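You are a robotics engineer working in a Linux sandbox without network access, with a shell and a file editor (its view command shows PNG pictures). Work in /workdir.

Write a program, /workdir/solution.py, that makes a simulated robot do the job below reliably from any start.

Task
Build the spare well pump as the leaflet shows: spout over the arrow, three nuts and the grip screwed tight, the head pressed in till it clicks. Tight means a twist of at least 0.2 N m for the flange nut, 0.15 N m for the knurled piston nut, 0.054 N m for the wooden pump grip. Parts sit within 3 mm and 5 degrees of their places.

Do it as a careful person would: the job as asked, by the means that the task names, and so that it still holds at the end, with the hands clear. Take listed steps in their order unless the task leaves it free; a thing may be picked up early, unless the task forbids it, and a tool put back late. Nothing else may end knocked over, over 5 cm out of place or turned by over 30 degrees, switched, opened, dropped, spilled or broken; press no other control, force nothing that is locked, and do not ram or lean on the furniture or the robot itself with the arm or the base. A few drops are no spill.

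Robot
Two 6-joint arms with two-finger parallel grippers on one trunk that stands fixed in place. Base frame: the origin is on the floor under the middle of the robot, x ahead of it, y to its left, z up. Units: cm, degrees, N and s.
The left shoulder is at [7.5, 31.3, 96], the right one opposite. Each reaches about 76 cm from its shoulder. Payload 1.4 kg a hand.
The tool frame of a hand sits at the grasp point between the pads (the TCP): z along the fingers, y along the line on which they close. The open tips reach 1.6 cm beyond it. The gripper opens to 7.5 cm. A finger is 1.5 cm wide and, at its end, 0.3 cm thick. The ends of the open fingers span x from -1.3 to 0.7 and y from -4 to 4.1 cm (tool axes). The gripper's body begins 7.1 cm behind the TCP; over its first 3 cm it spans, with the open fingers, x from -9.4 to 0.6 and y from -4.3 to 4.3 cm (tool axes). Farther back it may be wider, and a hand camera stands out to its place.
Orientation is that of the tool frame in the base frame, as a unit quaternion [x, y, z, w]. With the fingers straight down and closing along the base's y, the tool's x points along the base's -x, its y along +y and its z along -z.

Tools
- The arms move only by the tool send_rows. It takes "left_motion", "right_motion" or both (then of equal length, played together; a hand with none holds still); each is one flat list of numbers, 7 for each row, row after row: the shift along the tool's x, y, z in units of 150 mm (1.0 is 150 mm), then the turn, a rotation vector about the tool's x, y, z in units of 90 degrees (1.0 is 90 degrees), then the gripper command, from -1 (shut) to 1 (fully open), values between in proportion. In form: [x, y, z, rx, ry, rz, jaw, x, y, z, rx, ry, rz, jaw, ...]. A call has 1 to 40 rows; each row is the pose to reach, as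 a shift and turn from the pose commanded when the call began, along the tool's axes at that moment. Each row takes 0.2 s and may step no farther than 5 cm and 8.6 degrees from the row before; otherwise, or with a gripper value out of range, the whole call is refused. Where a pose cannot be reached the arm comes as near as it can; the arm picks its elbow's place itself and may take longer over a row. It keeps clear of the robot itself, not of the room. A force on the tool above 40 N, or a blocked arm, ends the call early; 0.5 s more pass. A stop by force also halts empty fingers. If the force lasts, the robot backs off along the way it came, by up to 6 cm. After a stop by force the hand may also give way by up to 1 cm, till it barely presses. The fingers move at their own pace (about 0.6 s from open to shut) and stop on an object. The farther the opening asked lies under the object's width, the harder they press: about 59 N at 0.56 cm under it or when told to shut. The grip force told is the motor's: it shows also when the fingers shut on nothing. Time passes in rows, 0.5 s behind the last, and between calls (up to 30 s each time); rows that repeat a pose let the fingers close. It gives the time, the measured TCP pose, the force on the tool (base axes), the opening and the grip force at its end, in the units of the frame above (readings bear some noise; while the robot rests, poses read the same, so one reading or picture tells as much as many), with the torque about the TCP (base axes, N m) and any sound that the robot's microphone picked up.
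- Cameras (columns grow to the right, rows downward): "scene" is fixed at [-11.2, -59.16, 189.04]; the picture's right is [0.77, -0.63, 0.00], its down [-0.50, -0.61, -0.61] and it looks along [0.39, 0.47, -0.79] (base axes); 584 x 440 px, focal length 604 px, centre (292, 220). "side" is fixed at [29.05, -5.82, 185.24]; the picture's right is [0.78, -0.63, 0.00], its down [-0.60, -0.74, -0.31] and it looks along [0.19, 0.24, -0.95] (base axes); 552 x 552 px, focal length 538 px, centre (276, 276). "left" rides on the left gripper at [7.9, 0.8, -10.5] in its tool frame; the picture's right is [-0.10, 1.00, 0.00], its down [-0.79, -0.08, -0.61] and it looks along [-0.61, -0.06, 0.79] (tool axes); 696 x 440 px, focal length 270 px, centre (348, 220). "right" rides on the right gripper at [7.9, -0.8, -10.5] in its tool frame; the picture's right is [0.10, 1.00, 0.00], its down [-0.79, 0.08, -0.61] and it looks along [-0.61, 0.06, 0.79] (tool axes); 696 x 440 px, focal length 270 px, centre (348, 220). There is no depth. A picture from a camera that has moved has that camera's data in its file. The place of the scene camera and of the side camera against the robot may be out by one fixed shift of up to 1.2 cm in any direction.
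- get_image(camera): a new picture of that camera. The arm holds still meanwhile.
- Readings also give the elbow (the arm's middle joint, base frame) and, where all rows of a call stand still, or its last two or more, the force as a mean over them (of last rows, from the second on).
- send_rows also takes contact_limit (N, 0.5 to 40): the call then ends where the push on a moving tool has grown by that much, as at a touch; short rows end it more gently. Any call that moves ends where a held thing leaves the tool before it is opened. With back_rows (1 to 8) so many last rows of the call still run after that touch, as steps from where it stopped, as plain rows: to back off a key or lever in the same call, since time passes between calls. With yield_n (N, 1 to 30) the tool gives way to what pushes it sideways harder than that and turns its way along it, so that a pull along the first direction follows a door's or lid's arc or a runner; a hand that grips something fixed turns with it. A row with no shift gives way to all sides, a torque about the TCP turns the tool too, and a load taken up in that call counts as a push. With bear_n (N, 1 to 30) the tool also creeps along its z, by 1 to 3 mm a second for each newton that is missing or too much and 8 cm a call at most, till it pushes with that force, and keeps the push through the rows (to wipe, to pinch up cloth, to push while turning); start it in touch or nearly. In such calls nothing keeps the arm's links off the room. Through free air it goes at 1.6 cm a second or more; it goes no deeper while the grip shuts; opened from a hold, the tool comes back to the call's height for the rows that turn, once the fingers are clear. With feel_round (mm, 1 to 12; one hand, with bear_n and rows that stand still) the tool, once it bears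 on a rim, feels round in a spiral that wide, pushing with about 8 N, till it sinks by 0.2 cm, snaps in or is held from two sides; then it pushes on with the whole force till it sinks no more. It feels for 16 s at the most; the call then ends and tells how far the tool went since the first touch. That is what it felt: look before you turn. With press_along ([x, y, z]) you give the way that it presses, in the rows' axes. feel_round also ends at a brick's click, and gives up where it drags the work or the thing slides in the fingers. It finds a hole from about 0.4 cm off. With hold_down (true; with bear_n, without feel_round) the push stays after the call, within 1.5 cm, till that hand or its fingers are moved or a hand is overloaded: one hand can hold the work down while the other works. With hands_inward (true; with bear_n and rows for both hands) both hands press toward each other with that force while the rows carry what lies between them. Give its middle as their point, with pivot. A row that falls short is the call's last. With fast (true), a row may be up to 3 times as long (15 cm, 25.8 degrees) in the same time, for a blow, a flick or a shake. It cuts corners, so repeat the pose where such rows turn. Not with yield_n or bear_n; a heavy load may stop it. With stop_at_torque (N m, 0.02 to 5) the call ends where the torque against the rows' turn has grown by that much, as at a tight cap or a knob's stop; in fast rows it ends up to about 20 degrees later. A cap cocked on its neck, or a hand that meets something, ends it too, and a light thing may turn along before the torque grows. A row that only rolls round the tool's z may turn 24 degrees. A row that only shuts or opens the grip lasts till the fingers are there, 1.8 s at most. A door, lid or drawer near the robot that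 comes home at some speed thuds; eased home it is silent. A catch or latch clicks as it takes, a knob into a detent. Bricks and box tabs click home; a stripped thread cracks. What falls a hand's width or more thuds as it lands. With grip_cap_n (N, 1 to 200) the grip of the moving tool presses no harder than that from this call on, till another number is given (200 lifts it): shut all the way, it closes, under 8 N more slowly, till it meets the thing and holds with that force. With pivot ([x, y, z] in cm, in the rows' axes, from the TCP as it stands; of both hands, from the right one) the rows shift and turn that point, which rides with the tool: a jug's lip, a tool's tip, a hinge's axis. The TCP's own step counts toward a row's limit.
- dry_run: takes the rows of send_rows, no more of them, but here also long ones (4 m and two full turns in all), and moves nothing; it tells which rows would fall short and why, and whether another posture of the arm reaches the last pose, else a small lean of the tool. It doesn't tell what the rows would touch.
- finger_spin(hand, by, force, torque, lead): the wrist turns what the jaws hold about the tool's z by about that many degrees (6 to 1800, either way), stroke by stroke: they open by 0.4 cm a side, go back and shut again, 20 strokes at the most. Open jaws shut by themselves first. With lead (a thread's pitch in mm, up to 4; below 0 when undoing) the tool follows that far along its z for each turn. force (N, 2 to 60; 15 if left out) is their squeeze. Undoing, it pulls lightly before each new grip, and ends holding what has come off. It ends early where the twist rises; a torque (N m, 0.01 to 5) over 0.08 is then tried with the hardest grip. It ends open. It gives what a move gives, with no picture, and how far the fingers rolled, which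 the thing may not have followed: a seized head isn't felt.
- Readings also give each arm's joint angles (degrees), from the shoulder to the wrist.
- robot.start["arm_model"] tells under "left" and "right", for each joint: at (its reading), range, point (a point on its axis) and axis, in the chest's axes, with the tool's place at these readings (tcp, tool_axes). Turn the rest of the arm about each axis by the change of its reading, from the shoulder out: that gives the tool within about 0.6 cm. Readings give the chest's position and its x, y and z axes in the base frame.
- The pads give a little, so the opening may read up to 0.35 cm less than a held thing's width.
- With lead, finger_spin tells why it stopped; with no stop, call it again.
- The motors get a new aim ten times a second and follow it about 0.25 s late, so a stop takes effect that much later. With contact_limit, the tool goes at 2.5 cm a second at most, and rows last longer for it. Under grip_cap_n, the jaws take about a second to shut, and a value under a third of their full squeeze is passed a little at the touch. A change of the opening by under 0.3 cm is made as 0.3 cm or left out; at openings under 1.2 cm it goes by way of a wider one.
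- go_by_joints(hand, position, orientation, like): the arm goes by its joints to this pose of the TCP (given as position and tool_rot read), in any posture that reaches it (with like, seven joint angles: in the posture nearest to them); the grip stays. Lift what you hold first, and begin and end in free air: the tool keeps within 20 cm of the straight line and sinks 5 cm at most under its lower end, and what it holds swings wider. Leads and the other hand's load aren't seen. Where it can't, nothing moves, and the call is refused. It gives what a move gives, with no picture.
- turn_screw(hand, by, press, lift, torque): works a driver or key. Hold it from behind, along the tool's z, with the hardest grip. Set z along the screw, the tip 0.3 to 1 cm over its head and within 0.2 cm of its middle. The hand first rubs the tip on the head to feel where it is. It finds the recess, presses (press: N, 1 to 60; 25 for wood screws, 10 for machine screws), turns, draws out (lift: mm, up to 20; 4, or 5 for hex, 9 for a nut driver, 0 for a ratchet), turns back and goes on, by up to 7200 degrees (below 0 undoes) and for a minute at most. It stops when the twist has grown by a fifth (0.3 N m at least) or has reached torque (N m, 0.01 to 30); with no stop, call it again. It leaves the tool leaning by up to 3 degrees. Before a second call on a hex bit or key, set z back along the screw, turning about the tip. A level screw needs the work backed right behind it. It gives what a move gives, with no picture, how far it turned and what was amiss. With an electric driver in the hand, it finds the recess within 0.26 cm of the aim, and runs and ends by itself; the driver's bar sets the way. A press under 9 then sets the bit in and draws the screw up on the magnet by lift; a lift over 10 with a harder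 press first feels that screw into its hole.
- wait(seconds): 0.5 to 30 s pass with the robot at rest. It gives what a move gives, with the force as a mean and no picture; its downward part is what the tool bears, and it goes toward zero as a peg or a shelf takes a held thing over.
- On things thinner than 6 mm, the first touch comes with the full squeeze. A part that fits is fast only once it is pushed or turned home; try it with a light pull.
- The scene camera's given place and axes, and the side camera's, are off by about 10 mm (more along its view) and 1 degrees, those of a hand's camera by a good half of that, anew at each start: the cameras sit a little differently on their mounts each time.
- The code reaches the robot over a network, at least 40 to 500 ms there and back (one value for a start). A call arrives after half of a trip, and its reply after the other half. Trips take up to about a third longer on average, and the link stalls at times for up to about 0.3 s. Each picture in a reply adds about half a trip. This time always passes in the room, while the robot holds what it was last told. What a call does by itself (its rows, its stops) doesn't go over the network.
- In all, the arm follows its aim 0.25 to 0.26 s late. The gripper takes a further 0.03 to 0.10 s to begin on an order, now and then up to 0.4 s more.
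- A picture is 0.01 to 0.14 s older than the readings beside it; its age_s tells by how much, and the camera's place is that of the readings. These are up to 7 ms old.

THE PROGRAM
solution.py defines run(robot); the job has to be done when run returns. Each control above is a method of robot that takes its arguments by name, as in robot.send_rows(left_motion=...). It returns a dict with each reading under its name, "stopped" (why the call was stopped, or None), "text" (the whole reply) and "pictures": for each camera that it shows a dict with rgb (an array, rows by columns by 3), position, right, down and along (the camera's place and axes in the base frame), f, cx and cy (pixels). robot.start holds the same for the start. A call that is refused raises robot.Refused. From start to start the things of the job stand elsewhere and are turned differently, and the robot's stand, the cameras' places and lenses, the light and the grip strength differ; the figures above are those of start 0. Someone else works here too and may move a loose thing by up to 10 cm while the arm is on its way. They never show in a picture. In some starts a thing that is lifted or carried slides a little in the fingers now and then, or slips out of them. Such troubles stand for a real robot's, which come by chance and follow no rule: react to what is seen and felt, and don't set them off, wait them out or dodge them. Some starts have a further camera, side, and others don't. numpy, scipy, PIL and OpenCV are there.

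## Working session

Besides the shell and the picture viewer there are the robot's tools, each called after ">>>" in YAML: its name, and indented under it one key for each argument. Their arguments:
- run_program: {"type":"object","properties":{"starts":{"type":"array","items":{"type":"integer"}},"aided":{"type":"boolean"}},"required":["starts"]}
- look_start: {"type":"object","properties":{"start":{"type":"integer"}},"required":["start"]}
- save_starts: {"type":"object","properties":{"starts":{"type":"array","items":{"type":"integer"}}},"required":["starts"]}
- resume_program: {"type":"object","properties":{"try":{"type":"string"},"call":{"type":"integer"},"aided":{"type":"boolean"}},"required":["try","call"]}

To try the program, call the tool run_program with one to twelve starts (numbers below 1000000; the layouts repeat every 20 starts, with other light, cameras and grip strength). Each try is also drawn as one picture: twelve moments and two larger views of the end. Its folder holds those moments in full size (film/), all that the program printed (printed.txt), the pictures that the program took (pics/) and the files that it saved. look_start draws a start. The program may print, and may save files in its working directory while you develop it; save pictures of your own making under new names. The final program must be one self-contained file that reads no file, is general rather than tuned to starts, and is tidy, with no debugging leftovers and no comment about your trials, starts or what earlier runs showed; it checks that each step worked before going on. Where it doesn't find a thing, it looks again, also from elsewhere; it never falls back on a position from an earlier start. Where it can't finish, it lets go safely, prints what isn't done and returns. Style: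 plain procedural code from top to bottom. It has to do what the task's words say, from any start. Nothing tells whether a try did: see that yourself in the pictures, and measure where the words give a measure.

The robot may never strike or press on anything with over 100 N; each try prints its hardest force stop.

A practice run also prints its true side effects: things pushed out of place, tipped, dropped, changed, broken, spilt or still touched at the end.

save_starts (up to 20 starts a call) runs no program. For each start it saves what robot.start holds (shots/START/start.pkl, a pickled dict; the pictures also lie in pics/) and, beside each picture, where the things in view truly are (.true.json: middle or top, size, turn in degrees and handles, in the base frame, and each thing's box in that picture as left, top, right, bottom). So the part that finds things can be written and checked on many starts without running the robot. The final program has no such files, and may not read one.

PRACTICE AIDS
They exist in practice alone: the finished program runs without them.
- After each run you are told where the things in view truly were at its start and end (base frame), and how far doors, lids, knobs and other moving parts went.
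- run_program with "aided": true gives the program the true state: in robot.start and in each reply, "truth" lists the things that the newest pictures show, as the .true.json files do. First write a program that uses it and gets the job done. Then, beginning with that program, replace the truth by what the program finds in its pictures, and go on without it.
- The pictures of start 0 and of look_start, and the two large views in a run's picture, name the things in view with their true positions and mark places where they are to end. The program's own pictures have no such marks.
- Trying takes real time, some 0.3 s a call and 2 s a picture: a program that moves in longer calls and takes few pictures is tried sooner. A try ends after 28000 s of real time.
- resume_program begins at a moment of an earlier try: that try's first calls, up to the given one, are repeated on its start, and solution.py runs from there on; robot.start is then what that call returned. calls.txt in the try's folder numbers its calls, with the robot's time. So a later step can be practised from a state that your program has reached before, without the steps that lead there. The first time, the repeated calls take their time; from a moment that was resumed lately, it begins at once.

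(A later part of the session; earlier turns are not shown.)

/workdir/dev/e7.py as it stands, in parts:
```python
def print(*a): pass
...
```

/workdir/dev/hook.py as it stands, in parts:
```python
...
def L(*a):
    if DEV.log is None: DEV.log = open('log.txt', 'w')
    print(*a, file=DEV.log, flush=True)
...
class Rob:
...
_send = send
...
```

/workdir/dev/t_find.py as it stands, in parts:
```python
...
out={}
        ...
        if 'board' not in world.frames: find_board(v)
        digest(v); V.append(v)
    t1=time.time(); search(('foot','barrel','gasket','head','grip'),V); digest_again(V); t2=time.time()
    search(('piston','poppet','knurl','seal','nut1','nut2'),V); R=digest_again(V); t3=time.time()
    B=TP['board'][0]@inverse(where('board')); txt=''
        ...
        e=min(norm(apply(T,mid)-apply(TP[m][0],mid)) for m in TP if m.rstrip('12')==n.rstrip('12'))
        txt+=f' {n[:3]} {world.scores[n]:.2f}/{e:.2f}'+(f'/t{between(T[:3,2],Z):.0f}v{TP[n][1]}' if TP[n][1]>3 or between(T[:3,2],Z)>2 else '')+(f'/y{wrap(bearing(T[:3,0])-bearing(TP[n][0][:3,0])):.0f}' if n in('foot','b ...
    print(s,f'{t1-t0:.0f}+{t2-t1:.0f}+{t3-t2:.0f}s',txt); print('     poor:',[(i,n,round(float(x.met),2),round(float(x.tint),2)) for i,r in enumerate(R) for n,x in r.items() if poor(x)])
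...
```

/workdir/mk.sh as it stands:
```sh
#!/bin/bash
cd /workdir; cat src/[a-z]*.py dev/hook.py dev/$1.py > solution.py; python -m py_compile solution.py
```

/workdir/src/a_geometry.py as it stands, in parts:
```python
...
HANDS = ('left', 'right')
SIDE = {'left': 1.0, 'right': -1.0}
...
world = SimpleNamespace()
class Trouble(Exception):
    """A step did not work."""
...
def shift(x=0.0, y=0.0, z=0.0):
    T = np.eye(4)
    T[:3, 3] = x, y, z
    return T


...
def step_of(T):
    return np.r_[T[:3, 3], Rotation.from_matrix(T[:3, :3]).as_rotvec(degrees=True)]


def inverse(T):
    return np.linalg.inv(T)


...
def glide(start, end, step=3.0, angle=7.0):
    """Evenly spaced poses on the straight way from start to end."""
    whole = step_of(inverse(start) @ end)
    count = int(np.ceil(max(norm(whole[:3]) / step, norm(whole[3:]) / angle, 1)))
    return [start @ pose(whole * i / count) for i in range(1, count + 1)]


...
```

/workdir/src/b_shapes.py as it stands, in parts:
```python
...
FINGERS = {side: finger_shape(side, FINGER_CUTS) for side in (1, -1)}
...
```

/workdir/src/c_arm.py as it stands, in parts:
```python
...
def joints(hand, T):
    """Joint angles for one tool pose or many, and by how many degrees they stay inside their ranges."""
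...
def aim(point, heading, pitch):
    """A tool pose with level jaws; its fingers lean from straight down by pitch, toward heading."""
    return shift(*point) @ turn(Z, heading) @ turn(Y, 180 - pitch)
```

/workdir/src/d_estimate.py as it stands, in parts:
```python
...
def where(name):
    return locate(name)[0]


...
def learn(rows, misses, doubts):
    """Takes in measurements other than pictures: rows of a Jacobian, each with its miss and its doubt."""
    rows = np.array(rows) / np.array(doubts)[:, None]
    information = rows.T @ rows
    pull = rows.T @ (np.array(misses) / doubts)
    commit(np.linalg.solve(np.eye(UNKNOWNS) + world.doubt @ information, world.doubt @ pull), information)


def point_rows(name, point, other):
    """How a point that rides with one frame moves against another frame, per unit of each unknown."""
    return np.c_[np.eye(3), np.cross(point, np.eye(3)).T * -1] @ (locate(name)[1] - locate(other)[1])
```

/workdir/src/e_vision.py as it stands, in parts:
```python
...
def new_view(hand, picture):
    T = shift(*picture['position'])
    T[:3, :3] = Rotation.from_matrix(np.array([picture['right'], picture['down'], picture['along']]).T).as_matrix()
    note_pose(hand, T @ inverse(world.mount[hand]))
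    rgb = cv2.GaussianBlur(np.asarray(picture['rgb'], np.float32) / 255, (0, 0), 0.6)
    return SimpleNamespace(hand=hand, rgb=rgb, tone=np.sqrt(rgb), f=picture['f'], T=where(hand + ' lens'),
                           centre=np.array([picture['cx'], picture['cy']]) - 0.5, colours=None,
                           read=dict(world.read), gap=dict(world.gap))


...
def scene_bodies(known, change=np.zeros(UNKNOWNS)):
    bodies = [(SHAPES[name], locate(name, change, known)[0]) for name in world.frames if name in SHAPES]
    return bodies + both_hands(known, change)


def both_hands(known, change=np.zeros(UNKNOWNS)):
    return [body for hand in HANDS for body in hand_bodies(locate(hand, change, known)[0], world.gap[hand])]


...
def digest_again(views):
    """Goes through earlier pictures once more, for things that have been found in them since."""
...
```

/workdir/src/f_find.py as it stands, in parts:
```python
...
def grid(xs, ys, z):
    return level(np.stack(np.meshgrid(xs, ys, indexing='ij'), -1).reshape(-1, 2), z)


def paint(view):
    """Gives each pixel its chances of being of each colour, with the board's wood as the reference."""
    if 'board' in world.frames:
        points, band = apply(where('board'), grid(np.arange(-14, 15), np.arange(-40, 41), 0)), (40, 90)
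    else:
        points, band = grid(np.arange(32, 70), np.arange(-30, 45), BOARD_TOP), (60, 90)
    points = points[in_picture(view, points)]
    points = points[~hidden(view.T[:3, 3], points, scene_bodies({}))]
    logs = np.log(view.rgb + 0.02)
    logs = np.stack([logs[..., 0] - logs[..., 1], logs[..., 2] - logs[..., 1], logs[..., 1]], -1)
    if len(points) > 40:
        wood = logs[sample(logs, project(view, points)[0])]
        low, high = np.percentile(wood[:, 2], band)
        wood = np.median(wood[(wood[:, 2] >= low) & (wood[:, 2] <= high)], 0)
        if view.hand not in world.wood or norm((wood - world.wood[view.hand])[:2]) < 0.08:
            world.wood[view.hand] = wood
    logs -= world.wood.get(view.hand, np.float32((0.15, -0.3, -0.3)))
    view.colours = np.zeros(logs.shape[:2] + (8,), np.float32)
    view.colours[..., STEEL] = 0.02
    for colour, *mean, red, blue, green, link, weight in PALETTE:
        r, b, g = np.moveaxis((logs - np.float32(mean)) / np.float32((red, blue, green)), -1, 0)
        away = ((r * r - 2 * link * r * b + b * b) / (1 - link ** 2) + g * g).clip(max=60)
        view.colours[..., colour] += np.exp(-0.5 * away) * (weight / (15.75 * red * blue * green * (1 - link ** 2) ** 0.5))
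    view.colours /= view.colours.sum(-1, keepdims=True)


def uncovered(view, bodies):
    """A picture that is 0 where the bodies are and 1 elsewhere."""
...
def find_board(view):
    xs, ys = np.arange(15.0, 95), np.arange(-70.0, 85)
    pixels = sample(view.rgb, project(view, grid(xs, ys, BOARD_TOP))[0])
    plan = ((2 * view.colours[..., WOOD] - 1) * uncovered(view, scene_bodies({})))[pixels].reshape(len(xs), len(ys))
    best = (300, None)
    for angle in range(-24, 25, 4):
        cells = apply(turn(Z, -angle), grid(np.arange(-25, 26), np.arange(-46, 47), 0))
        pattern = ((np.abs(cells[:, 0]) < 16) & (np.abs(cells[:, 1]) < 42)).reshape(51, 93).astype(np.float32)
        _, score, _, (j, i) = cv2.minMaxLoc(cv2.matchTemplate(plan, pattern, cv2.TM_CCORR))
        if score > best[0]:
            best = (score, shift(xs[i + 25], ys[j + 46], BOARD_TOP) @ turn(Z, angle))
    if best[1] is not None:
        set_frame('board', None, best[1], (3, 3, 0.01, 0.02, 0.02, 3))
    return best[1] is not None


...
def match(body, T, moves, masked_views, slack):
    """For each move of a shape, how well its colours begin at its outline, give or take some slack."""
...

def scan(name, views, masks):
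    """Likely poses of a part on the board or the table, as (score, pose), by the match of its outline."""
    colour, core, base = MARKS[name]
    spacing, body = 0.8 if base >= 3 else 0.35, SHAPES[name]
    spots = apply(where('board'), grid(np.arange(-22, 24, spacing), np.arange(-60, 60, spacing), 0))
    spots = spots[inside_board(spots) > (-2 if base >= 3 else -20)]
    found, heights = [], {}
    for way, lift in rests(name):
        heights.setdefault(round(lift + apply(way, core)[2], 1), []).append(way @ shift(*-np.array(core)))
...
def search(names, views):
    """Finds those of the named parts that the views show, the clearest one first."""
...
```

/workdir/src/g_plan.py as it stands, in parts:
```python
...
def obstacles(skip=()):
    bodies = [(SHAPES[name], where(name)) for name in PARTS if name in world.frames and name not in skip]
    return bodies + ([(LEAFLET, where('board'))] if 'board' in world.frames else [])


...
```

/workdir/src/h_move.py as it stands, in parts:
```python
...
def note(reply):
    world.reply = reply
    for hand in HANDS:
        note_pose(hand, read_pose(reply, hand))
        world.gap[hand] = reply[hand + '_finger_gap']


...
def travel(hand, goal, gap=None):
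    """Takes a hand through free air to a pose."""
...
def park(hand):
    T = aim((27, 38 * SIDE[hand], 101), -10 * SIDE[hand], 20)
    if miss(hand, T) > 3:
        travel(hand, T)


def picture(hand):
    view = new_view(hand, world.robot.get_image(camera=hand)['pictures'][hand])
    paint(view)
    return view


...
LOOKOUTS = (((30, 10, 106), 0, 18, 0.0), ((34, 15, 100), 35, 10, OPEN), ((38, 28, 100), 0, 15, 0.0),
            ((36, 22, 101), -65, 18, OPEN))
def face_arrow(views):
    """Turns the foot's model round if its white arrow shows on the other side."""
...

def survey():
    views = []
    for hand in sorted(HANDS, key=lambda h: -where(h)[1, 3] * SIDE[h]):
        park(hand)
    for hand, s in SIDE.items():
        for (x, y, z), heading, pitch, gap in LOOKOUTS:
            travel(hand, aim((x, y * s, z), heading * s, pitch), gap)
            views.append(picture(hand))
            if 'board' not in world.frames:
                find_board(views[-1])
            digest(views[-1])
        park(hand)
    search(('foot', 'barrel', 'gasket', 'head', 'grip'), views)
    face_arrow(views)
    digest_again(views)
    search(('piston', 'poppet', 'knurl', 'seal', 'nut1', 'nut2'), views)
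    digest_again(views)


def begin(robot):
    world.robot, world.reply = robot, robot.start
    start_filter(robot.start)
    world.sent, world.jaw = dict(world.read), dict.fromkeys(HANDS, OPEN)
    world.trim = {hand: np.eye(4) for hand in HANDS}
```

View /workdir/v/a.png

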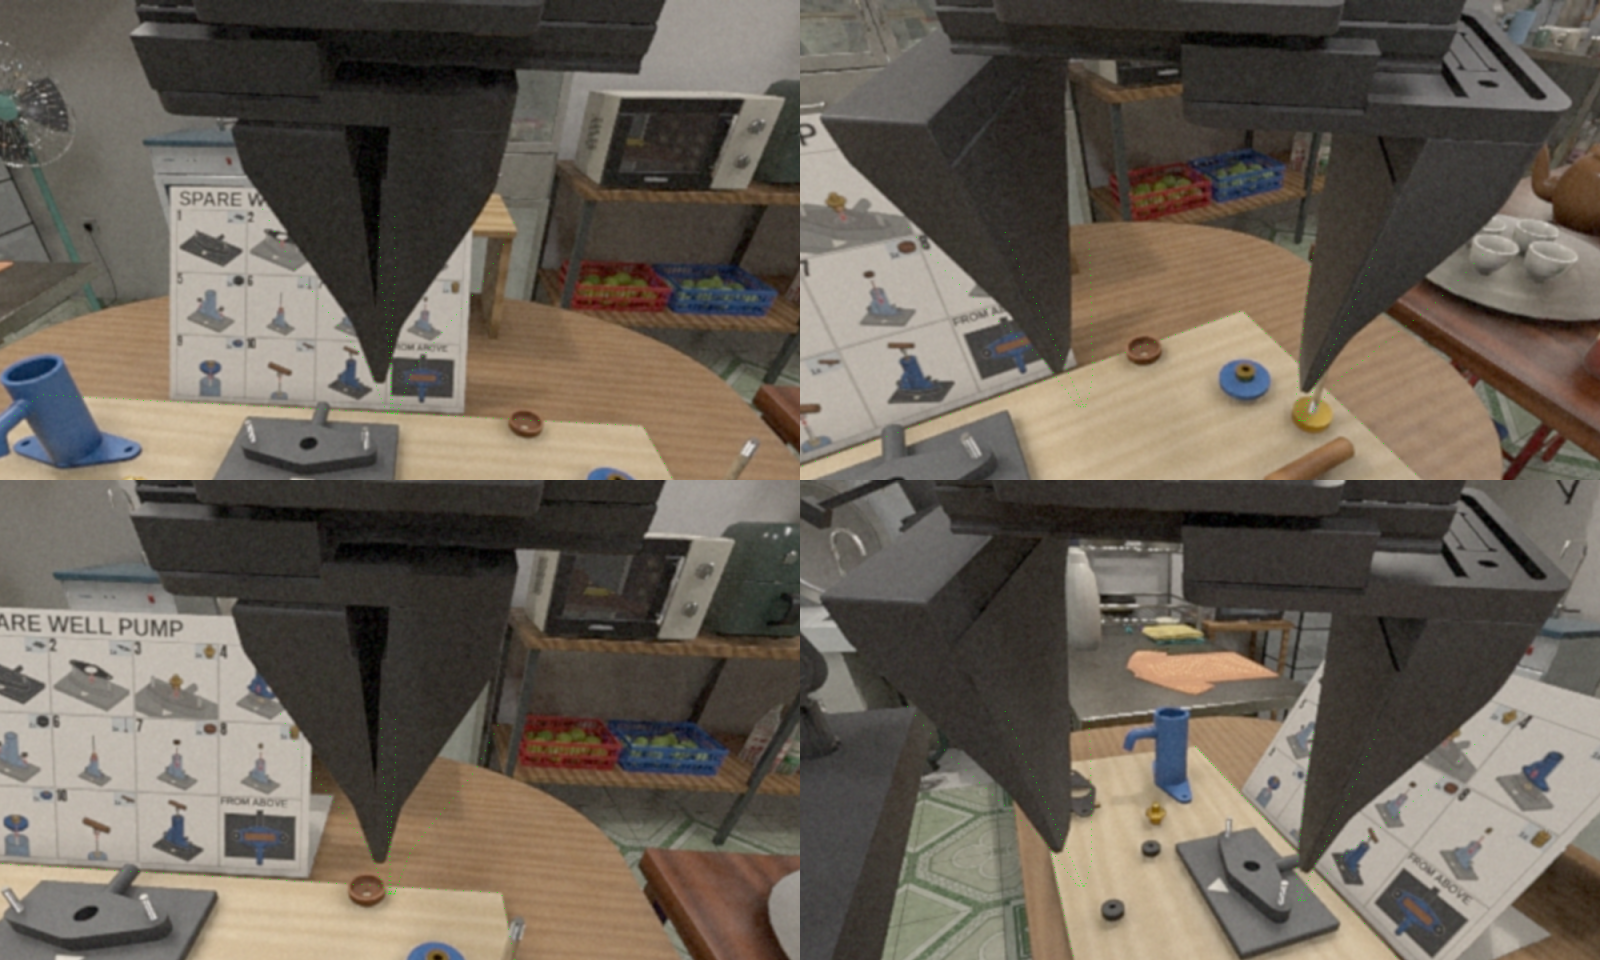

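```bash
cd /workdir; python - <<'E'
s=open('src/e_vision.py').read()
s=s.replace("read=dict(world.read), gap=dict(world.gap))","read=dict(world.read), gap=dict(world.gap), hands=both_hands({}), tool=where(hand))")
open('src/e_vision.py','w').write(s)
s=open('src/f_find.py').read()
s=s.replace("uncovered(view, scene_bodies({})))[pixels]","uncovered(view, view.hands))[pixels]")
s=s.replace("points, scene_bodies({}))]","points, view.hands + obstacles())]")
s=s.replace('''def scan(name''','''def find_lens(hand, views):
    """Finds roughly how a camera sits on its mount, from where its own fingers show."""
    axes = world.mount[hand][:3, :3]
    moves = np.vstack([grid(*[np.arange(-1.8, 1.8, 0.12)] * 2, depth) for depth in np.arange(-2.4, 2.5, 0.4)])
    scores = -0.01 * ((moves / (0.5, 0.5, 0.8)) ** 2).sum(1)
    for view in views:
        for side, finger in FINGERS.items():
            scores += match(finger, view.tool @ shift(y=side * view.gap[hand] / 2), moves @ (view.tool[:3, :3] @ axes).T,
                            [(view, uncovered(view, []))], 0.03)
    rows = (where(hand)[:3, :3] @ axes).T @ point_rows(hand, where(hand)[:3, 3], hand + ' lens')
    learn(rows, moves[scores.argmax()], (0.07, 0.07, 0.3))


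def scan(name''')
open('src/f_find.py','w').write(s)
s=open('src/h_move.py').read()
a=s.index("def survey"); b=s.index("def begin")
s=s[:a]+'''def look_round():
    views = []
    for hand in sorted(HANDS, key=lambda h: -where(h)[1, 3] * SIDE[h]):
        park(hand)
    for hand, s in SIDE.items():
        for (x, y, z), heading, pitch, gap in LOOKOUTS:
            travel(hand, aim((x, y * s, z), heading * s, pitch), gap)
            views.append(picture(hand))
        park(hand)
    return views


def survey(views):
    if not any(find_board(view) for view in views):
        raise Trouble('the board is not to be seen')
    for hand in HANDS:
        find_lens(hand, [view for view in views if view.hand == hand])
    digest_again(views)
    for view in views:
        paint(view)
    search(('foot', 'barrel', 'gasket', 'head', 'grip'), views)
    face_arrow(views)
    digest_again(views)
    search(('piston', 'poppet', 'knurl', 'seal', 'nut1', 'nut2'), views)
    return digest_again(views)


'''+s[b:]
open('src/h_move.py','w').write(s)
s=open('dev/t_find.py').read()
a=s.index("        if 'board' not in"); b=s.index("    B=TP")
s=s[:a]+"        V.append(v)\n    t1=time.time(); R=survey(V); t2=t3=time.time()\n"+s[b:]
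s=s.replace("    out[s]=","    print('     lens',*[step_of(inverse(world.mount[h])@world.frames[h+' lens'].T) for h in HANDS],'fingers',np.array([r[v.hand].met for v,r in zip(V,R)]))\n    out[s]=")
s=s.replace("txt+=f' {n[:3]} {world.scores[n]:.2f}/{e:.2f}'","txt+=f' {n[:3]} {e:.2f}'")
open('dev/t_find.py','w').write(s)
E
cd dev; OMP_NUM_THREADS=1 python t_find.py
```

```text
1 1+9+0s  foo 0.22/y-0 gas 0.06 bar 0.03/y0 pop 0.13 nut 0.08 nut 0.11 pis 0.21 sea 0.42 knu 0.11 hea 0.04 gri 0.12
     poor: [(17, 'piston', 0.33, 1.0)]
     lens [ 0.28 -0.15 -0.12 -0.41  0.02  0.11] [-0.39 -0.71  0.45  0.32 -0.41 -0.09] fingers [0.96 0.91 0.97 1.   0.94 0.91 0.93 1.   1.   1.   1.   0.97 0.95 0.98 1.   0.94 0.97 0.97]
12 1+8+0s  foo 0.31/y-0 gas 0.11 bar 0.02/y0 pop 0.17 nut 0.11 nut 0.15 pis 0.28 sea 0.23/t40v36 knu 0.09 hea 0.09 grip:MISSING
     poor: []
     lens [ 0.15 -0.33 -0.06 -0.39  0.28 -0.2 ] [ 0.69 -0.31  0.94  0.11  0.01 -0.14] fingers [1.   1.   0.95 0.99 0.8  0.98 0.91 0.96 1.   1.   1.   1.   0.93 0.95 1.   0.94 0.98 0.91]
7 1+8+0s  foo 0.27/y-0 gas 0.06 bar 0.06/y0 pop 0.11 nut 0.09 nut 0.10 pis 0.16 sea 1.05/t35v24 knu 0.09 hea 0.09 gri 0.08
     poor: []
     lens [-0.31  0.03 -0.21 -0.17 -0.39 -0.17] [ 0.22 -0.08  0.23 -0.21  0.32 -0.47] fingers [0.98 0.96 0.91 1.   0.85 0.96 1.   1.   1.   1.   0.95 0.95 1.   0.91 0.9 ]
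20 0+5+0s  foo 0.30/y-0 gas 0.17 bar 0.12/y-0 pop 0.24 nut 0.16 nut 0.15 pis 0.10 sea 0.10 knu 0.17 hea 0.13 gri 0.06
     poor: [(5, 'knurl', 1.0, 0.29), (6, 'piston', 0.89, 0.15)]
     lens [-0.33 -0.15 -0.65 -0.47 -0.13  0.2 ] [ 0.02  0.22  1.28 -0.05 -0.53 -0.08] fingers [1.   0.95 1.   0.95 0.79 1.   0.85 1.  ]
22 0+5+0s  foo 0.34/y0 gas 0.12 bar 0.12/y-0 pop 0.14 nut 0.13 nut 0.16 pis 0.14 sea 0.11 knu 0.14/t89v90 hea 0.12 gri 0.10
     poor: []
     lens [ 0.05  0.2  -0.41  0.38  0.95  0.16] [ 0.43  0.03  0.98 -0.34  0.6  -0.42] fingers [1.   0.96 1.   0.91 0.82 1.   0.77 1.  ]
23 0+5+0s  foo 0.39/y0 gas 0.22 bar 0.10/y-0 pop 0.13 nut 0.15 nut 0.14 pis 0.21 sea 0.23/t30v28 knu 0.15 hea 0.14 gri 0.12
     poor: [(6, 'nut1', 0.99, 0.34), (6, 'nut2', 0.99, 0.39)]
     lens [-0.28 -0.07  0.29 -0.25  0.25 -0.37] [ 0.01  0.38 -1.29 -0.17 -0.22  0.35] fingers [1.   1.   1.   0.96 0.81 1.   0.8  0.95]
26 0+5+0s  foo 0.18/y-0 gas 0.19 bar 0.11/y-0 pop 0.16 nut 0.19 nut 0.20 pis 0.21 sea 0.21 knu 0.17 hea 0.24 gri 0.21
     poor: [(6, 'seal', 0.32, 0.2), (7, 'piston', 0.91, 0.3)]
     lens [-0.09  0.6  -0.49 -0.07 -0.08  0.  ] [-0.02  0.64 -0.2   0.3  -0.31  0.08] fingers [1.   0.98 1.   0.89 0.78 1.   0.82 0.98]
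27 0+5+0s  foo 0.33/y-0 gas 0.17 bar 0.08/y0 pop 0.14 nut 0.16 nut 0.15 pis 0.16 sea 0.12/t25v24 knu 0.14 hea 0.09 gri 0.12
     poor: [(3, 'seal', 0.45, 0.72)]
     lens [ 0.15  0.01 -0.81 -0.43 -0.25 -0.38] [-0.53 -0.12 -0.87  0.18 -0.49 -0.17] fingers [0.99 1.   0.99 0.96 0.76 0.98 0.85 0.98]
29 0+5+0s  foo 0.33/y0 gas 0.33 bar 0.29/y-0 pop 0.20 nut 0.05 nut 0.21 pis 1.19/t93v97 sea 0.25 knu 0.08 hea 0.15 gri 0.23
     poor: [(5, 'piston', 0.53, 0.23)]
     lens [ 0.04 -0.43  0.76 -0.01  0.33  0.18] [ 0.1   0.3   0.26 -1.08 -0.43  0.41] fingers [1.   1.   0.97 0.96 0.8  0.99 0.82 1.  ]
30 0+5+0s  foo 0.36/y0 gas 0.34 bar 0.22/y-0 pop 0.27 nut 0.16 nut 0.28 pis 0.32 sea 0.23/t37v33 knu 0.13 hea 0.11 gri 0.14
     poor: []
     lens [-0.18  0.18  0.09 -0.26 -0.09  0.33] [ 0.03 -0.48  1.85 -0.33  0.32  0.42] fingers [1.   1.   1.   0.94 0.8  0.98 0.79 1.  ]
33 0+5+0s  foo 0.28/y-1 gas 0.40 bar 0.34/y-0 pop 0.23 nut 0.16 nut 0.11 pis 0.13 sea 0.46/t13v0 knu 0.28 hea 0.24 gri 0.20
     poor: []
     lens [ 0.37  0.45  1.69 -0.64  0.55 -0.25] [-0.03  0.12  0.03  0.32  0.13 -0.03] fingers [1.   1.   1.   0.91 0.78 1.   0.8  1.  ]
34 0+5+0s  foo 0.23/y0 gas 0.12 bar 0.10/y-0 pop 0.09 nut 0.13 nut 0.11 pis 0.12 sea 0.13/t28v23 knu 0.12 hea 0.08 gri 0.08
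     poor: []
     lens [ 0.1  -0.86 -0.14 -0.5   0.5   0.72] [ 0.04  0.39 -0.06  0.45 -0.03  0.11] fingers [1.   1.   0.99 0.98 0.85 1.   0.83 0.98]
35 0+5+0s  foo 0.48/y-0 gas 0.31 bar 0.18/y-0 pop 0.24 nut 0.28 nut 0.27 pis 0.18 sea 0.28/t31v28 knu 0.24/t91v90 hea 0.22 gri 0.12
     poor: [(7, 'barrel', 0.39, 0.99)]
     lens [ 0.11 -0.34 -0.72 -0.07 -0.4  -0.24] [ 0.15  0.44 -1.18 -0.28 -0.2   0.13] fingers [0.98 0.94 0.97 0.96 0.8  1.   0.8  0.96]
37 0+5+0s  foo 0.22/y0 gas 0.18 bar 0.09/y-0 pop 0.14 nut 0.15 nut 0.13 pis 0.20 sea 0.15 knu 0.15 hea 0.15 gri 0.08
     poor: [(3, 'piston', 0.46, 0.97)]
     lens [ 0.47 -0.42 -0.26 -0.09  0.76  0.03] [-0.11 -0.23 -0.17  0.11  0.13  0.44] fingers [0.99 1.   0.99 0.94 0.83 1.   0.76 1.  ]
39 0+5+0s  foo 0.36/y0 gas 0.42 bar 0.27/y-0 pop 0.19 nut 0.19 nut 0.18 pis 1.56/t91v96 sea 0.18 knu 0.23 hea 0.17 gri 0.17
     poor: []
     lens [-0.29 -0.08 -0.18 -0.05  0.05  0.22] [-0.1  -0.64  0.7  -0.05 -0.65 -0.3 ] fingers [1.   0.98 1.   1.   0.8  0.97 0.79 0.98]
```

```bash
cd /workdir; cat > dev/x2.py <<'E'
def run(robot):
    begin(Rob(robot)); h='left'
    def show(tag):
        q=joints(h,world.read[h])[0]-joints(h,world.sent[h])[0]
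        L(f"{tag:8s} t{world.reply['t']:5.1f}", 'pos',(world.read[h][:3,3]-T0[:3,3]), 'lag',world.read[h][:3,3]-world.sent[h][:3,3],'q',q)
    def to(T,step=3,hold=0):
        _send({h:[(P,7.5) for P in glide(world.sent[h],T,step,8)]+[(T,7.5)]*hold})
    T0=aim((48,6,92),-50,55)
    to(aim((40,20,100),-30,45)); to(T0); show('arrive')
    for i in range(5): note(world.robot.wait(seconds=0.5)); show('wait')
    for i in range(3): note(world.robot.wait(seconds=3)); show('wait3')
    for d in (0.1,0.2,0.1,0,-0.1,0): to(shift(x=d)@T0); show(f'x{d}')
    for d in (0.1,0.2,0.1,0,-0.1,0): to(shift(z=d)@T0); show(f'z{d}')
    for d in (0.1,0.2,0.1,0,-0.1,0): to(shift(y=d)@T0); show(f'y{d}')
    for k in range(3):
        to(shift(*((3,0,2),(-2,3,2),(0,-3,-2))[k])@T0); to(T0,hold=3); show('back')
        rows=[(shift(*(a*np.array([np.cos(i*1.571),np.sin(i*1.571),np.cos(i*1.571+.8)])))@T0,7.5) for i,a in enumerate(np.linspace(.5,0,13))]
        _send({h:rows}); show('dither')
    for k in range(4):
        to(shift(z=2)@T0); to(T0,step=.2); show('slow'); to(shift(z=-.5)@T0,step=.1); show('slower')
E
./mk.sh x2
```

```text
(no output)
```

>>> run_program:
  starts: [1,3]

```text
start 1: the program ran to its end; ended at 73 s after 49 calls; force stops 0; side effects: none; picture: runs/015_start1/film.png
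truly, at the start (base frame, cm): pump foot middle [53.6, 2.0, 76.4], turned -90.0 degrees; rubber gasket middle [37.0, 31.0, 74.1], turned -90.0 degrees; brass poppet middle [46.6, 19.7, 74.8], turned -60.0 degrees; pump barrel middle [50.4, 31.0, 79.4], turned -90.0 degrees; pump piston middle [43.6, -35.5, 81.4], turned 82.0 degrees; leather seal middle [61.3, -24.3, 73.9], turned -168.0 degrees; flange nut middle [43.6, 12.4, 74.0], turned -70.0 degrees; flange nut middle [36.2, 2.9, 74.0], turned 74.0 degrees; knurled piston nut middle [41.3, -11.0, 74.5], turned 5.0 degrees; pump head middle [51.0, -32.0, 74.6], turned -90.0 degrees; wooden pump grip middle [38.0, -30.0, 75.1], turned -90.0 degrees; pump board middle [47.0, 2.0, 73.2], turned -90.0 degrees
truly, at the end (base frame, cm): pump foot middle [53.6, 2.0, 76.4], turned -90.0 degrees; rubber gasket middle [37.0, 31.0, 74.1], turned -90.0 degrees; brass poppet middle [46.6, 19.7, 74.8], turned -60.0 degrees; pump barrel middle [50.4, 31.0, 79.4], turned -90.0 degrees; pump piston middle [43.6, -35.5, 81.4], turned 82.0 degrees; leather seal middle [61.3, -24.3, 73.9], turned -168.0 degrees; flange nut middle [43.6, 12.4, 74.0], turned -70.0 degrees; flange nut middle [36.2, 2.9, 74.0], turned 74.0 degrees; knurled piston nut middle [41.3, -11.0, 74.5], turned 5.0 degrees; pump head middle [51.0, -32.0, 74.6], turned -90.0 degrees; wooden pump grip middle [38.0, -30.0, 75.1], turned -90.0 degrees; pump board middle [47.0, 2.0, 73.2], turned -90.0 degrees; pump leaflet middle [73.8, 4.5, 85.3], turned -89.0 degrees

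start 3: the program ran to its end; ended at 87 s after 49 calls; force stops 0; side effects: none; picture: runs/015_start3/film.png
truly, at the start (base frame, cm): pump foot middle [63.6, 2.0, 76.4], turned -90.0 degrees; rubber gasket middle [47.0, 31.0, 74.1], turned -90.0 degrees; brass poppet middle [45.5, -2.2, 74.8], turned 78.0 degrees; pump barrel middle [60.4, 31.0, 79.4], turned -90.0 degrees; pump piston middle [69.5, -26.8, 81.4], turned 127.0 degrees; leather seal middle [54.8, -40.9, 73.5], turned -19.0 degrees; flange nut middle [47.4, 10.5, 74.0], turned 149.0 degrees; flange nut middle [52.9, 1.3, 74.0], turned -81.0 degrees; knurled piston nut middle [46.3, -18.9, 74.5], turned -142.0 degrees; pump head middle [61.0, -32.0, 74.6], turned -90.0 degrees; wooden pump grip middle [48.0, -30.0, 75.1], turned -90.0 degrees; pump board middle [57.0, 2.0, 73.2], turned -90.0 degrees
truly, at the end (base frame, cm): pump foot middle [63.6, 2.0, 76.4], turned -90.0 degrees; rubber gasket middle [47.0, 31.0, 74.1], turned -90.0 degrees; brass poppet middle [45.5, -2.2, 74.8], turned 78.0 degrees; pump barrel middle [60.4, 31.0, 79.4], turned -90.0 degrees; pump piston middle [69.5, -26.8, 81.4], turned 127.0 degrees; leather seal middle [54.8, -40.9, 73.5], turned -19.0 degrees; flange nut middle [47.4, 10.5, 74.0], turned 149.0 degrees; flange nut middle [52.9, 1.3, 74.0], turned -81.0 degrees; knurled piston nut middle [46.3, -18.9, 74.5], turned -142.0 degrees; pump head middle [61.0, -32.0, 74.6], turned -90.0 degrees; wooden pump grip middle [48.0, -30.0, 75.1], turned -90.0 degrees; pump board middle [57.0, 2.0, 73.2], turned -90.0 degrees; pump leaflet middle [87.4, 3.3, 85.3], turned -80.0 degrees
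```

```bash
cd /workdir; for d in $(ls -d runs/* | tail -2); do cat $d/log.txt; done
```

```text
arrive   t  3.8 pos [-0.02 -0.05  0.  ] lag [-0.02 -0.05  0.  ] q [-0.2   0.06 -0.34  0.56  0.48  0.23]
wait     t  4.9 pos [ 0.01 -0.06  0.  ] lag [ 0.01 -0.06  0.  ] q [-0.2   0.12 -0.42  0.58  0.48  0.23]
wait     t  6.0 pos [ 0.01 -0.06  0.  ] lag [ 0.01 -0.06  0.  ] q [-0.2   0.12 -0.42  0.58  0.48  0.23]
wait     t  7.1 pos [ 0.01 -0.07  0.  ] lag [ 0.01 -0.07  0.  ] q [-0.21  0.13 -0.43  0.58  0.49  0.24]
wait     t  8.2 pos [ 0.02 -0.07  0.  ] lag [ 0.02 -0.07  0.  ] q [-0.21  0.15 -0.46  0.59  0.48  0.24]
wait     t  9.3 pos [ 0.02 -0.07  0.  ] lag [ 0.02 -0.07  0.  ] q [-0.21  0.15 -0.46  0.59  0.48  0.24]
wait3    t 12.9 pos [ 0.03 -0.07  0.01] lag [ 0.03 -0.07  0.01] q [-0.2   0.15 -0.49  0.62  0.48  0.23]
wait3    t 16.5 pos [ 0.03 -0.08  0.01] lag [ 0.03 -0.08  0.01] q [-0.21  0.16 -0.5   0.62  0.49  0.24]
wait3    t 20.1 pos [ 0.03 -0.08  0.  ] lag [ 0.03 -0.08  0.  ] q [-0.16  0.2  -0.53  0.63  0.31  0.15]
x0.1     t 21.0 pos [ 0.15 -0.04  0.08] lag [ 0.05 -0.04  0.08] q [-0.09  0.08 -0.46  0.56  0.23  0.09]
x0.2     t 21.8 pos [ 0.29 -0.04  0.04] lag [ 0.09 -0.04  0.04] q [-0.06  0.19 -0.51  0.5   0.21  0.08]
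x0.1     t 22.6 pos [ 0.23 -0.09  0.01] lag [ 0.13 -0.09  0.01] q [-0.17  0.32 -0.67  0.57  0.43  0.12]
x0       t 23.4 pos [ 0.06 -0.04 -0.13] lag [ 0.06 -0.04 -0.13] q [-0.08  0.37 -0.45  0.44  0.21 -0.  ]
x-0.1    t 24.2 pos [-0.04 -0.07 -0.12] lag [ 0.06 -0.07 -0.12] q [-0.11  0.37 -0.44  0.38  0.19 -0.01]
x0       t 25.0 pos [-0.05 -0.1  -0.13] lag [-0.05 -0.1  -0.13] q [-0.22  0.21 -0.18  0.27  0.28  0.06]
z0.1     t 25.8 pos [ 0.05 -0.08 -0.02] lag [ 0.05 -0.08 -0.12] q [-0.09  0.34 -0.3   0.15  0.09  0.04]
z0.2     t 26.6 pos [ 0.08 -0.04  0.03] lag [ 0.08 -0.04 -0.17] q [-0.06  0.39 -0.27  0.1   0.17 -0.03]
z0.1     t 27.4 pos [ 0.07 -0.04  0.01] lag [ 0.07 -0.04 -0.09] q [-0.07  0.3  -0.35  0.26  0.18 -0.02]
z0       t 28.2 pos [ 0.07 -0.03 -0.06] lag [ 0.07 -0.03 -0.06] q [-0.06  0.26 -0.37  0.33  0.17 -0.03]
z-0.1    t 29.1 pos [-0.02 -0.02 -0.16] lag [-0.02 -0.02 -0.06] q [-0.09  0.13 -0.26  0.46  0.18 -0.02]
z0       t 29.9 pos [ 0.06 -0.09 -0.09] lag [ 0.06 -0.09 -0.09] q [-0.14  0.32 -0.37  0.25  0.24  0.03]
y0.1     t 30.7 pos [ 0.09  0.01 -0.04] lag [ 0.09 -0.09 -0.04] q [-0.19  0.25 -0.34  0.15  0.43  0.12]
y0.2     t 31.5 pos [ 0.08  0.11 -0.13] lag [ 0.08 -0.09 -0.13] q [-0.14  0.38 -0.33  0.11  0.27  0.13]
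y0.1     t 32.3 pos [ 0.03  0.04 -0.09] lag [ 0.03 -0.06 -0.09] q [-0.18  0.17 -0.1  -0.01  0.42  0.12]
y0       t 33.1 pos [ 0.04 -0.02 -0.05] lag [ 0.04 -0.02 -0.05] q [-0.05  0.18 -0.25  0.25  0.13 -0.06]
y-0.1    t 33.9 pos [ 0.02 -0.04 -0.04] lag [ 0.02  0.06 -0.04] q [ 0.05  0.07 -0.14  0.27  0.05 -0.13]
y0       t 34.7 pos [ 0.08 -0.13 -0.04] lag [ 0.08 -0.13 -0.04] q [-0.13  0.3  -0.35  0.07  0.11  0.06]
back     t 37.4 pos [-0.09 -0.06 -0.1 ] lag [-0.09 -0.06 -0.1 ] q [-0.14  0.1  -0.12  0.35  0.07 -0.05]
dither   t 40.6 pos [ 0.03 -0.02  0.05] lag [ 0.03 -0.02  0.05] q [-0.02  0.   -0.1   0.05  0.04  0.  ]
back     t 43.3 pos [-0.16  0.11  0.14] lag [-0.16  0.11  0.14] q [ 0.05 -0.4  -0.07  0.84 -0.08 -0.17]
dither   t 46.5 pos [-0.06  0.03 -0.12] lag [-0.06  0.03 -0.12] q [-0.05  0.08 -0.05  0.3   0.14 -0.05]
back     t 49.1 pos [-0.01 -0.03 -0.04] lag [-0.01 -0.03 -0.04] q [-0.17 -0.01  0.09 -0.12  0.43  0.12]
dither   t 52.3 pos [0.02 0.   0.05] lag [0.02 0.   0.05] q [-0.05  0.04 -0.35  0.54  0.16 -0.04]
slow     t 55.8 pos [0.08 0.03 0.07] lag [0.08 0.03 0.07] q [ 0.04  0.14 -0.62  0.83  0.08 -0.11]
slower   t 57.4 pos [ 0.01  0.01 -0.36] lag [0.01 0.01 0.14] q [-0.04 -0.09 -0.42  0.73  0.15 -0.04]
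slow     t 60.8 pos [ 0.02 -0.11 -0.05] lag [ 0.02 -0.11 -0.05] q [-0.19  0.27 -0.5   0.56  0.21 -0.07]
slower   t 62.4 pos [ 0.04 -0.06 -0.39] lag [ 0.04 -0.06  0.11] q [-0.12  0.05 -0.52  0.68  0.21  0.01]
slow     t 65.9 pos [-0.03 -0.01  0.03] lag [-0.03 -0.01  0.03] q [-0.09 -0.03 -0.21  0.45  0.19 -0.01]
slower   t 67.5 pos [-0.04 -0.11 -0.55] lag [-0.04 -0.11 -0.05] q [-0.22  0.11 -0.18  0.24  0.22 -0.06]
slow     t 70.9 pos [0.03 0.07 0.06] lag [0.03 0.07 0.06] q [ 0.05 -0.02 -0.28  0.51  0.12  0.  ]
slower   t 72.5 pos [ 0.03  0.04 -0.35] lag [0.03 0.04 0.15] q [ 0.01 -0.09 -0.45  0.77  0.11 -0.08]
arrive   t  4.6 pos [ 0.06 -0.09 -0.06] lag [ 0.06 -0.09 -0.06] q [-0.11  0.24 -0.21 -0.03  0.21  0.29]
wait     t  6.0 pos [ 0.06 -0.08 -0.06] lag [ 0.06 -0.08 -0.06] q [-0.16  0.23 -0.24  0.07  0.38  0.29]
wait     t  7.3 pos [ 0.06 -0.08 -0.06] lag [ 0.06 -0.08 -0.06] q [-0.16  0.23 -0.24  0.07  0.38  0.29]
wait     t  8.7 pos [ 0.06 -0.09 -0.06] lag [ 0.06 -0.09 -0.06] q [-0.17  0.21 -0.17 -0.07  0.39  0.37]
wait     t 10.1 pos [ 0.06 -0.09 -0.05] lag [ 0.06 -0.09 -0.05] q [-0.17  0.2  -0.18 -0.05  0.39  0.37]
wait     t 11.5 pos [ 0.06 -0.09 -0.05] lag [ 0.06 -0.09 -0.05] q [-0.17  0.2  -0.18 -0.05  0.39  0.37]
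wait3    t 15.4 pos [ 0.06 -0.09 -0.05] lag [ 0.06 -0.09 -0.05] q [-0.17  0.2  -0.18 -0.05  0.39  0.37]
wait3    t 19.4 pos [ 0.06 -0.1  -0.05] lag [ 0.06 -0.1  -0.05] q [-0.18  0.21 -0.19 -0.05  0.4   0.38]
wait3    t 23.2 pos [ 0.07 -0.1  -0.05] lag [ 0.07 -0.1  -0.05] q [-0.18  0.23 -0.21 -0.04  0.4   0.38]
x0.1     t 24.4 pos [ 0.07 -0.1  -0.05] lag [-0.03 -0.1  -0.05] q [-0.24  0.05  0.03 -0.12  0.45  0.42]
x0.2     t 25.8 pos [ 0.21 -0.01 -0.06] lag [ 0.01 -0.01 -0.06] q [-0.09  0.06  0.03 -0.1   0.33  0.32]
x0.1     t 26.8 pos [ 0.14  0.   -0.08] lag [ 0.04  0.   -0.08] q [-0.06  0.13 -0.01 -0.12  0.3   0.3 ]
x0       t 27.9 pos [ 0.04 -0.04 -0.06] lag [ 0.04 -0.04 -0.06] q [-0.11  0.15 -0.11 -0.02  0.3   0.23]
x-0.1    t 28.9 pos [-0.08  0.   -0.19] lag [ 0.02 -0.   -0.19] q [-0.    0.28 -0.03 -0.08  0.07  0.09]
x0       t 30.1 pos [-0.01 -0.01 -0.1 ] lag [-0.01 -0.01 -0.1 ] q [-0.1   0.08  0.09 -0.14  0.29  0.22]
z0.1     t 31.1 pos [ 0.    0.01 -0.07] lag [-0.    0.01 -0.17] q [-0.06  0.15  0.17 -0.28  0.27  0.2 ]
z0.2     t 32.2 pos [0.02 0.01 0.05] lag [ 0.02  0.01 -0.15] q [-0.05  0.13  0.22 -0.42  0.28  0.21]
z0.1     t 33.3 pos [-0.03  0.04  0.  ] lag [-0.03  0.04 -0.1 ] q [ 0.01  0.02  0.19 -0.17  0.11  0.21]
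z0       t 34.5 pos [-0.05  0.   -0.02] lag [-0.05 -0.   -0.02] q [-0.05 -0.05  0.07  0.04  0.12  0.14]
z-0.1    t 35.7 pos [-0.05  0.02 -0.09] lag [-0.05  0.02  0.01] q [-0.03 -0.11  0.09  0.05  0.14  0.23]
z0       t 36.8 pos [ 0.02 -0.02  0.03] lag [ 0.02 -0.02  0.03] q [-0.09 -0.02 -0.06  0.04  0.27  0.13]
y0.1     t 37.9 pos [-0.04  0.07 -0.05] lag [-0.04 -0.03 -0.05] q [-0.14 -0.04  0.17 -0.19  0.31  0.16]
y0.2     t 39.0 pos [ 0.02  0.19 -0.08] lag [ 0.02 -0.01 -0.08] q [-0.08  0.09  0.08 -0.21  0.26  0.12]
y0.1     t 40.1 pos [ 0.01  0.19 -0.09] lag [ 0.01  0.09 -0.09] q [ 0.06  0.    0.21 -0.22  0.15  0.03]
y0       t 41.1 pos [-0.06  0.09 -0.03] lag [-0.06  0.09 -0.03] q [ 0.07 -0.18  0.36 -0.25  0.    0.05]
y-0.1    t 42.2 pos [-0.07 -0.07  0.  ] lag [-0.07  0.03  0.  ] q [ 0.05 -0.1   0.09  0.1  -0.17 -0.11]
y0       t 43.3 pos [-0.01  0.02  0.02] lag [-0.01  0.02  0.02] q [-0.04 -0.1   0.11 -0.08  0.19  0.07]
back     t 46.5 pos [-0.02  0.   -0.05] lag [-0.02  0.   -0.05] q [ 0.04  0.1  -0.12  0.22 -0.19 -0.12]
dither   t 50.2 pos [0.04 0.01 0.07] lag [0.04 0.01 0.07] q [ 0.04 -0.03 -0.07  0.03 -0.05 -0.06]
back     t 53.3 pos [-0.1  -0.12 -0.15] lag [-0.1  -0.12 -0.15] q [-0.22  0.1   0.2  -0.25  0.14  0.02]
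dither   t 56.8 pos [ 0.05 -0.02  0.07] lag [ 0.05 -0.02  0.07] q [ 0.    0.01 -0.13  0.03 -0.02 -0.04]
back     t 59.9 pos [ 0.03 -0.02  0.07] lag [ 0.03 -0.02  0.07] q [-0.08 -0.1   0.08 -0.2   0.28  0.22]
dither   t 63.4 pos [ 0.05  0.04 -0.02] lag [ 0.05  0.04 -0.02] q [ 0.07  0.05  0.03 -0.14  0.01  0.05]
slow     t 67.3 pos [0.   0.01 0.08] lag [-0.    0.01  0.08] q [-0.   -0.12  0.01  0.03  0.06  0.1 ]
slower   t 69.2 pos [-0.13  0.08 -0.51] lag [-0.13  0.08 -0.01] q [ 0.01 -0.27  0.33  0.01  0.07  0.1 ]
slow     t 73.2 pos [-0.02  0.02  0.03] lag [-0.02  0.02  0.03] q [ 0.06 -0.05 -0.04  0.14 -0.14 -0.01]
slower   t 75.2 pos [-0.05  0.07 -0.46] lag [-0.05  0.07  0.04] q [ 0.05 -0.12 -0.09  0.44 -0.02 -0.05]
slow     t 79.2 pos [ 0.04 -0.02  0.01] lag [ 0.04 -0.02  0.01] q [-0.02  0.05 -0.04 -0.09  0.08  0.11]
slower   t 81.1 pos [-0.07 -0.01 -0.62] lag [-0.07 -0.01 -0.12] q [-0.07  0.07  0.06  0.07  0.08  0.03]
slow     t 85.2 pos [ 0.01 -0.08 -0.06] lag [ 0.01 -0.08 -0.06] q [-0.11  0.16 -0.1  -0.02  0.09  0.04]
slower   t 87.1 pos [ 0.02  0.07 -0.57] lag [ 0.02  0.07 -0.07] q [0.09 0.07 0.02 0.   0.01 0.05]
```

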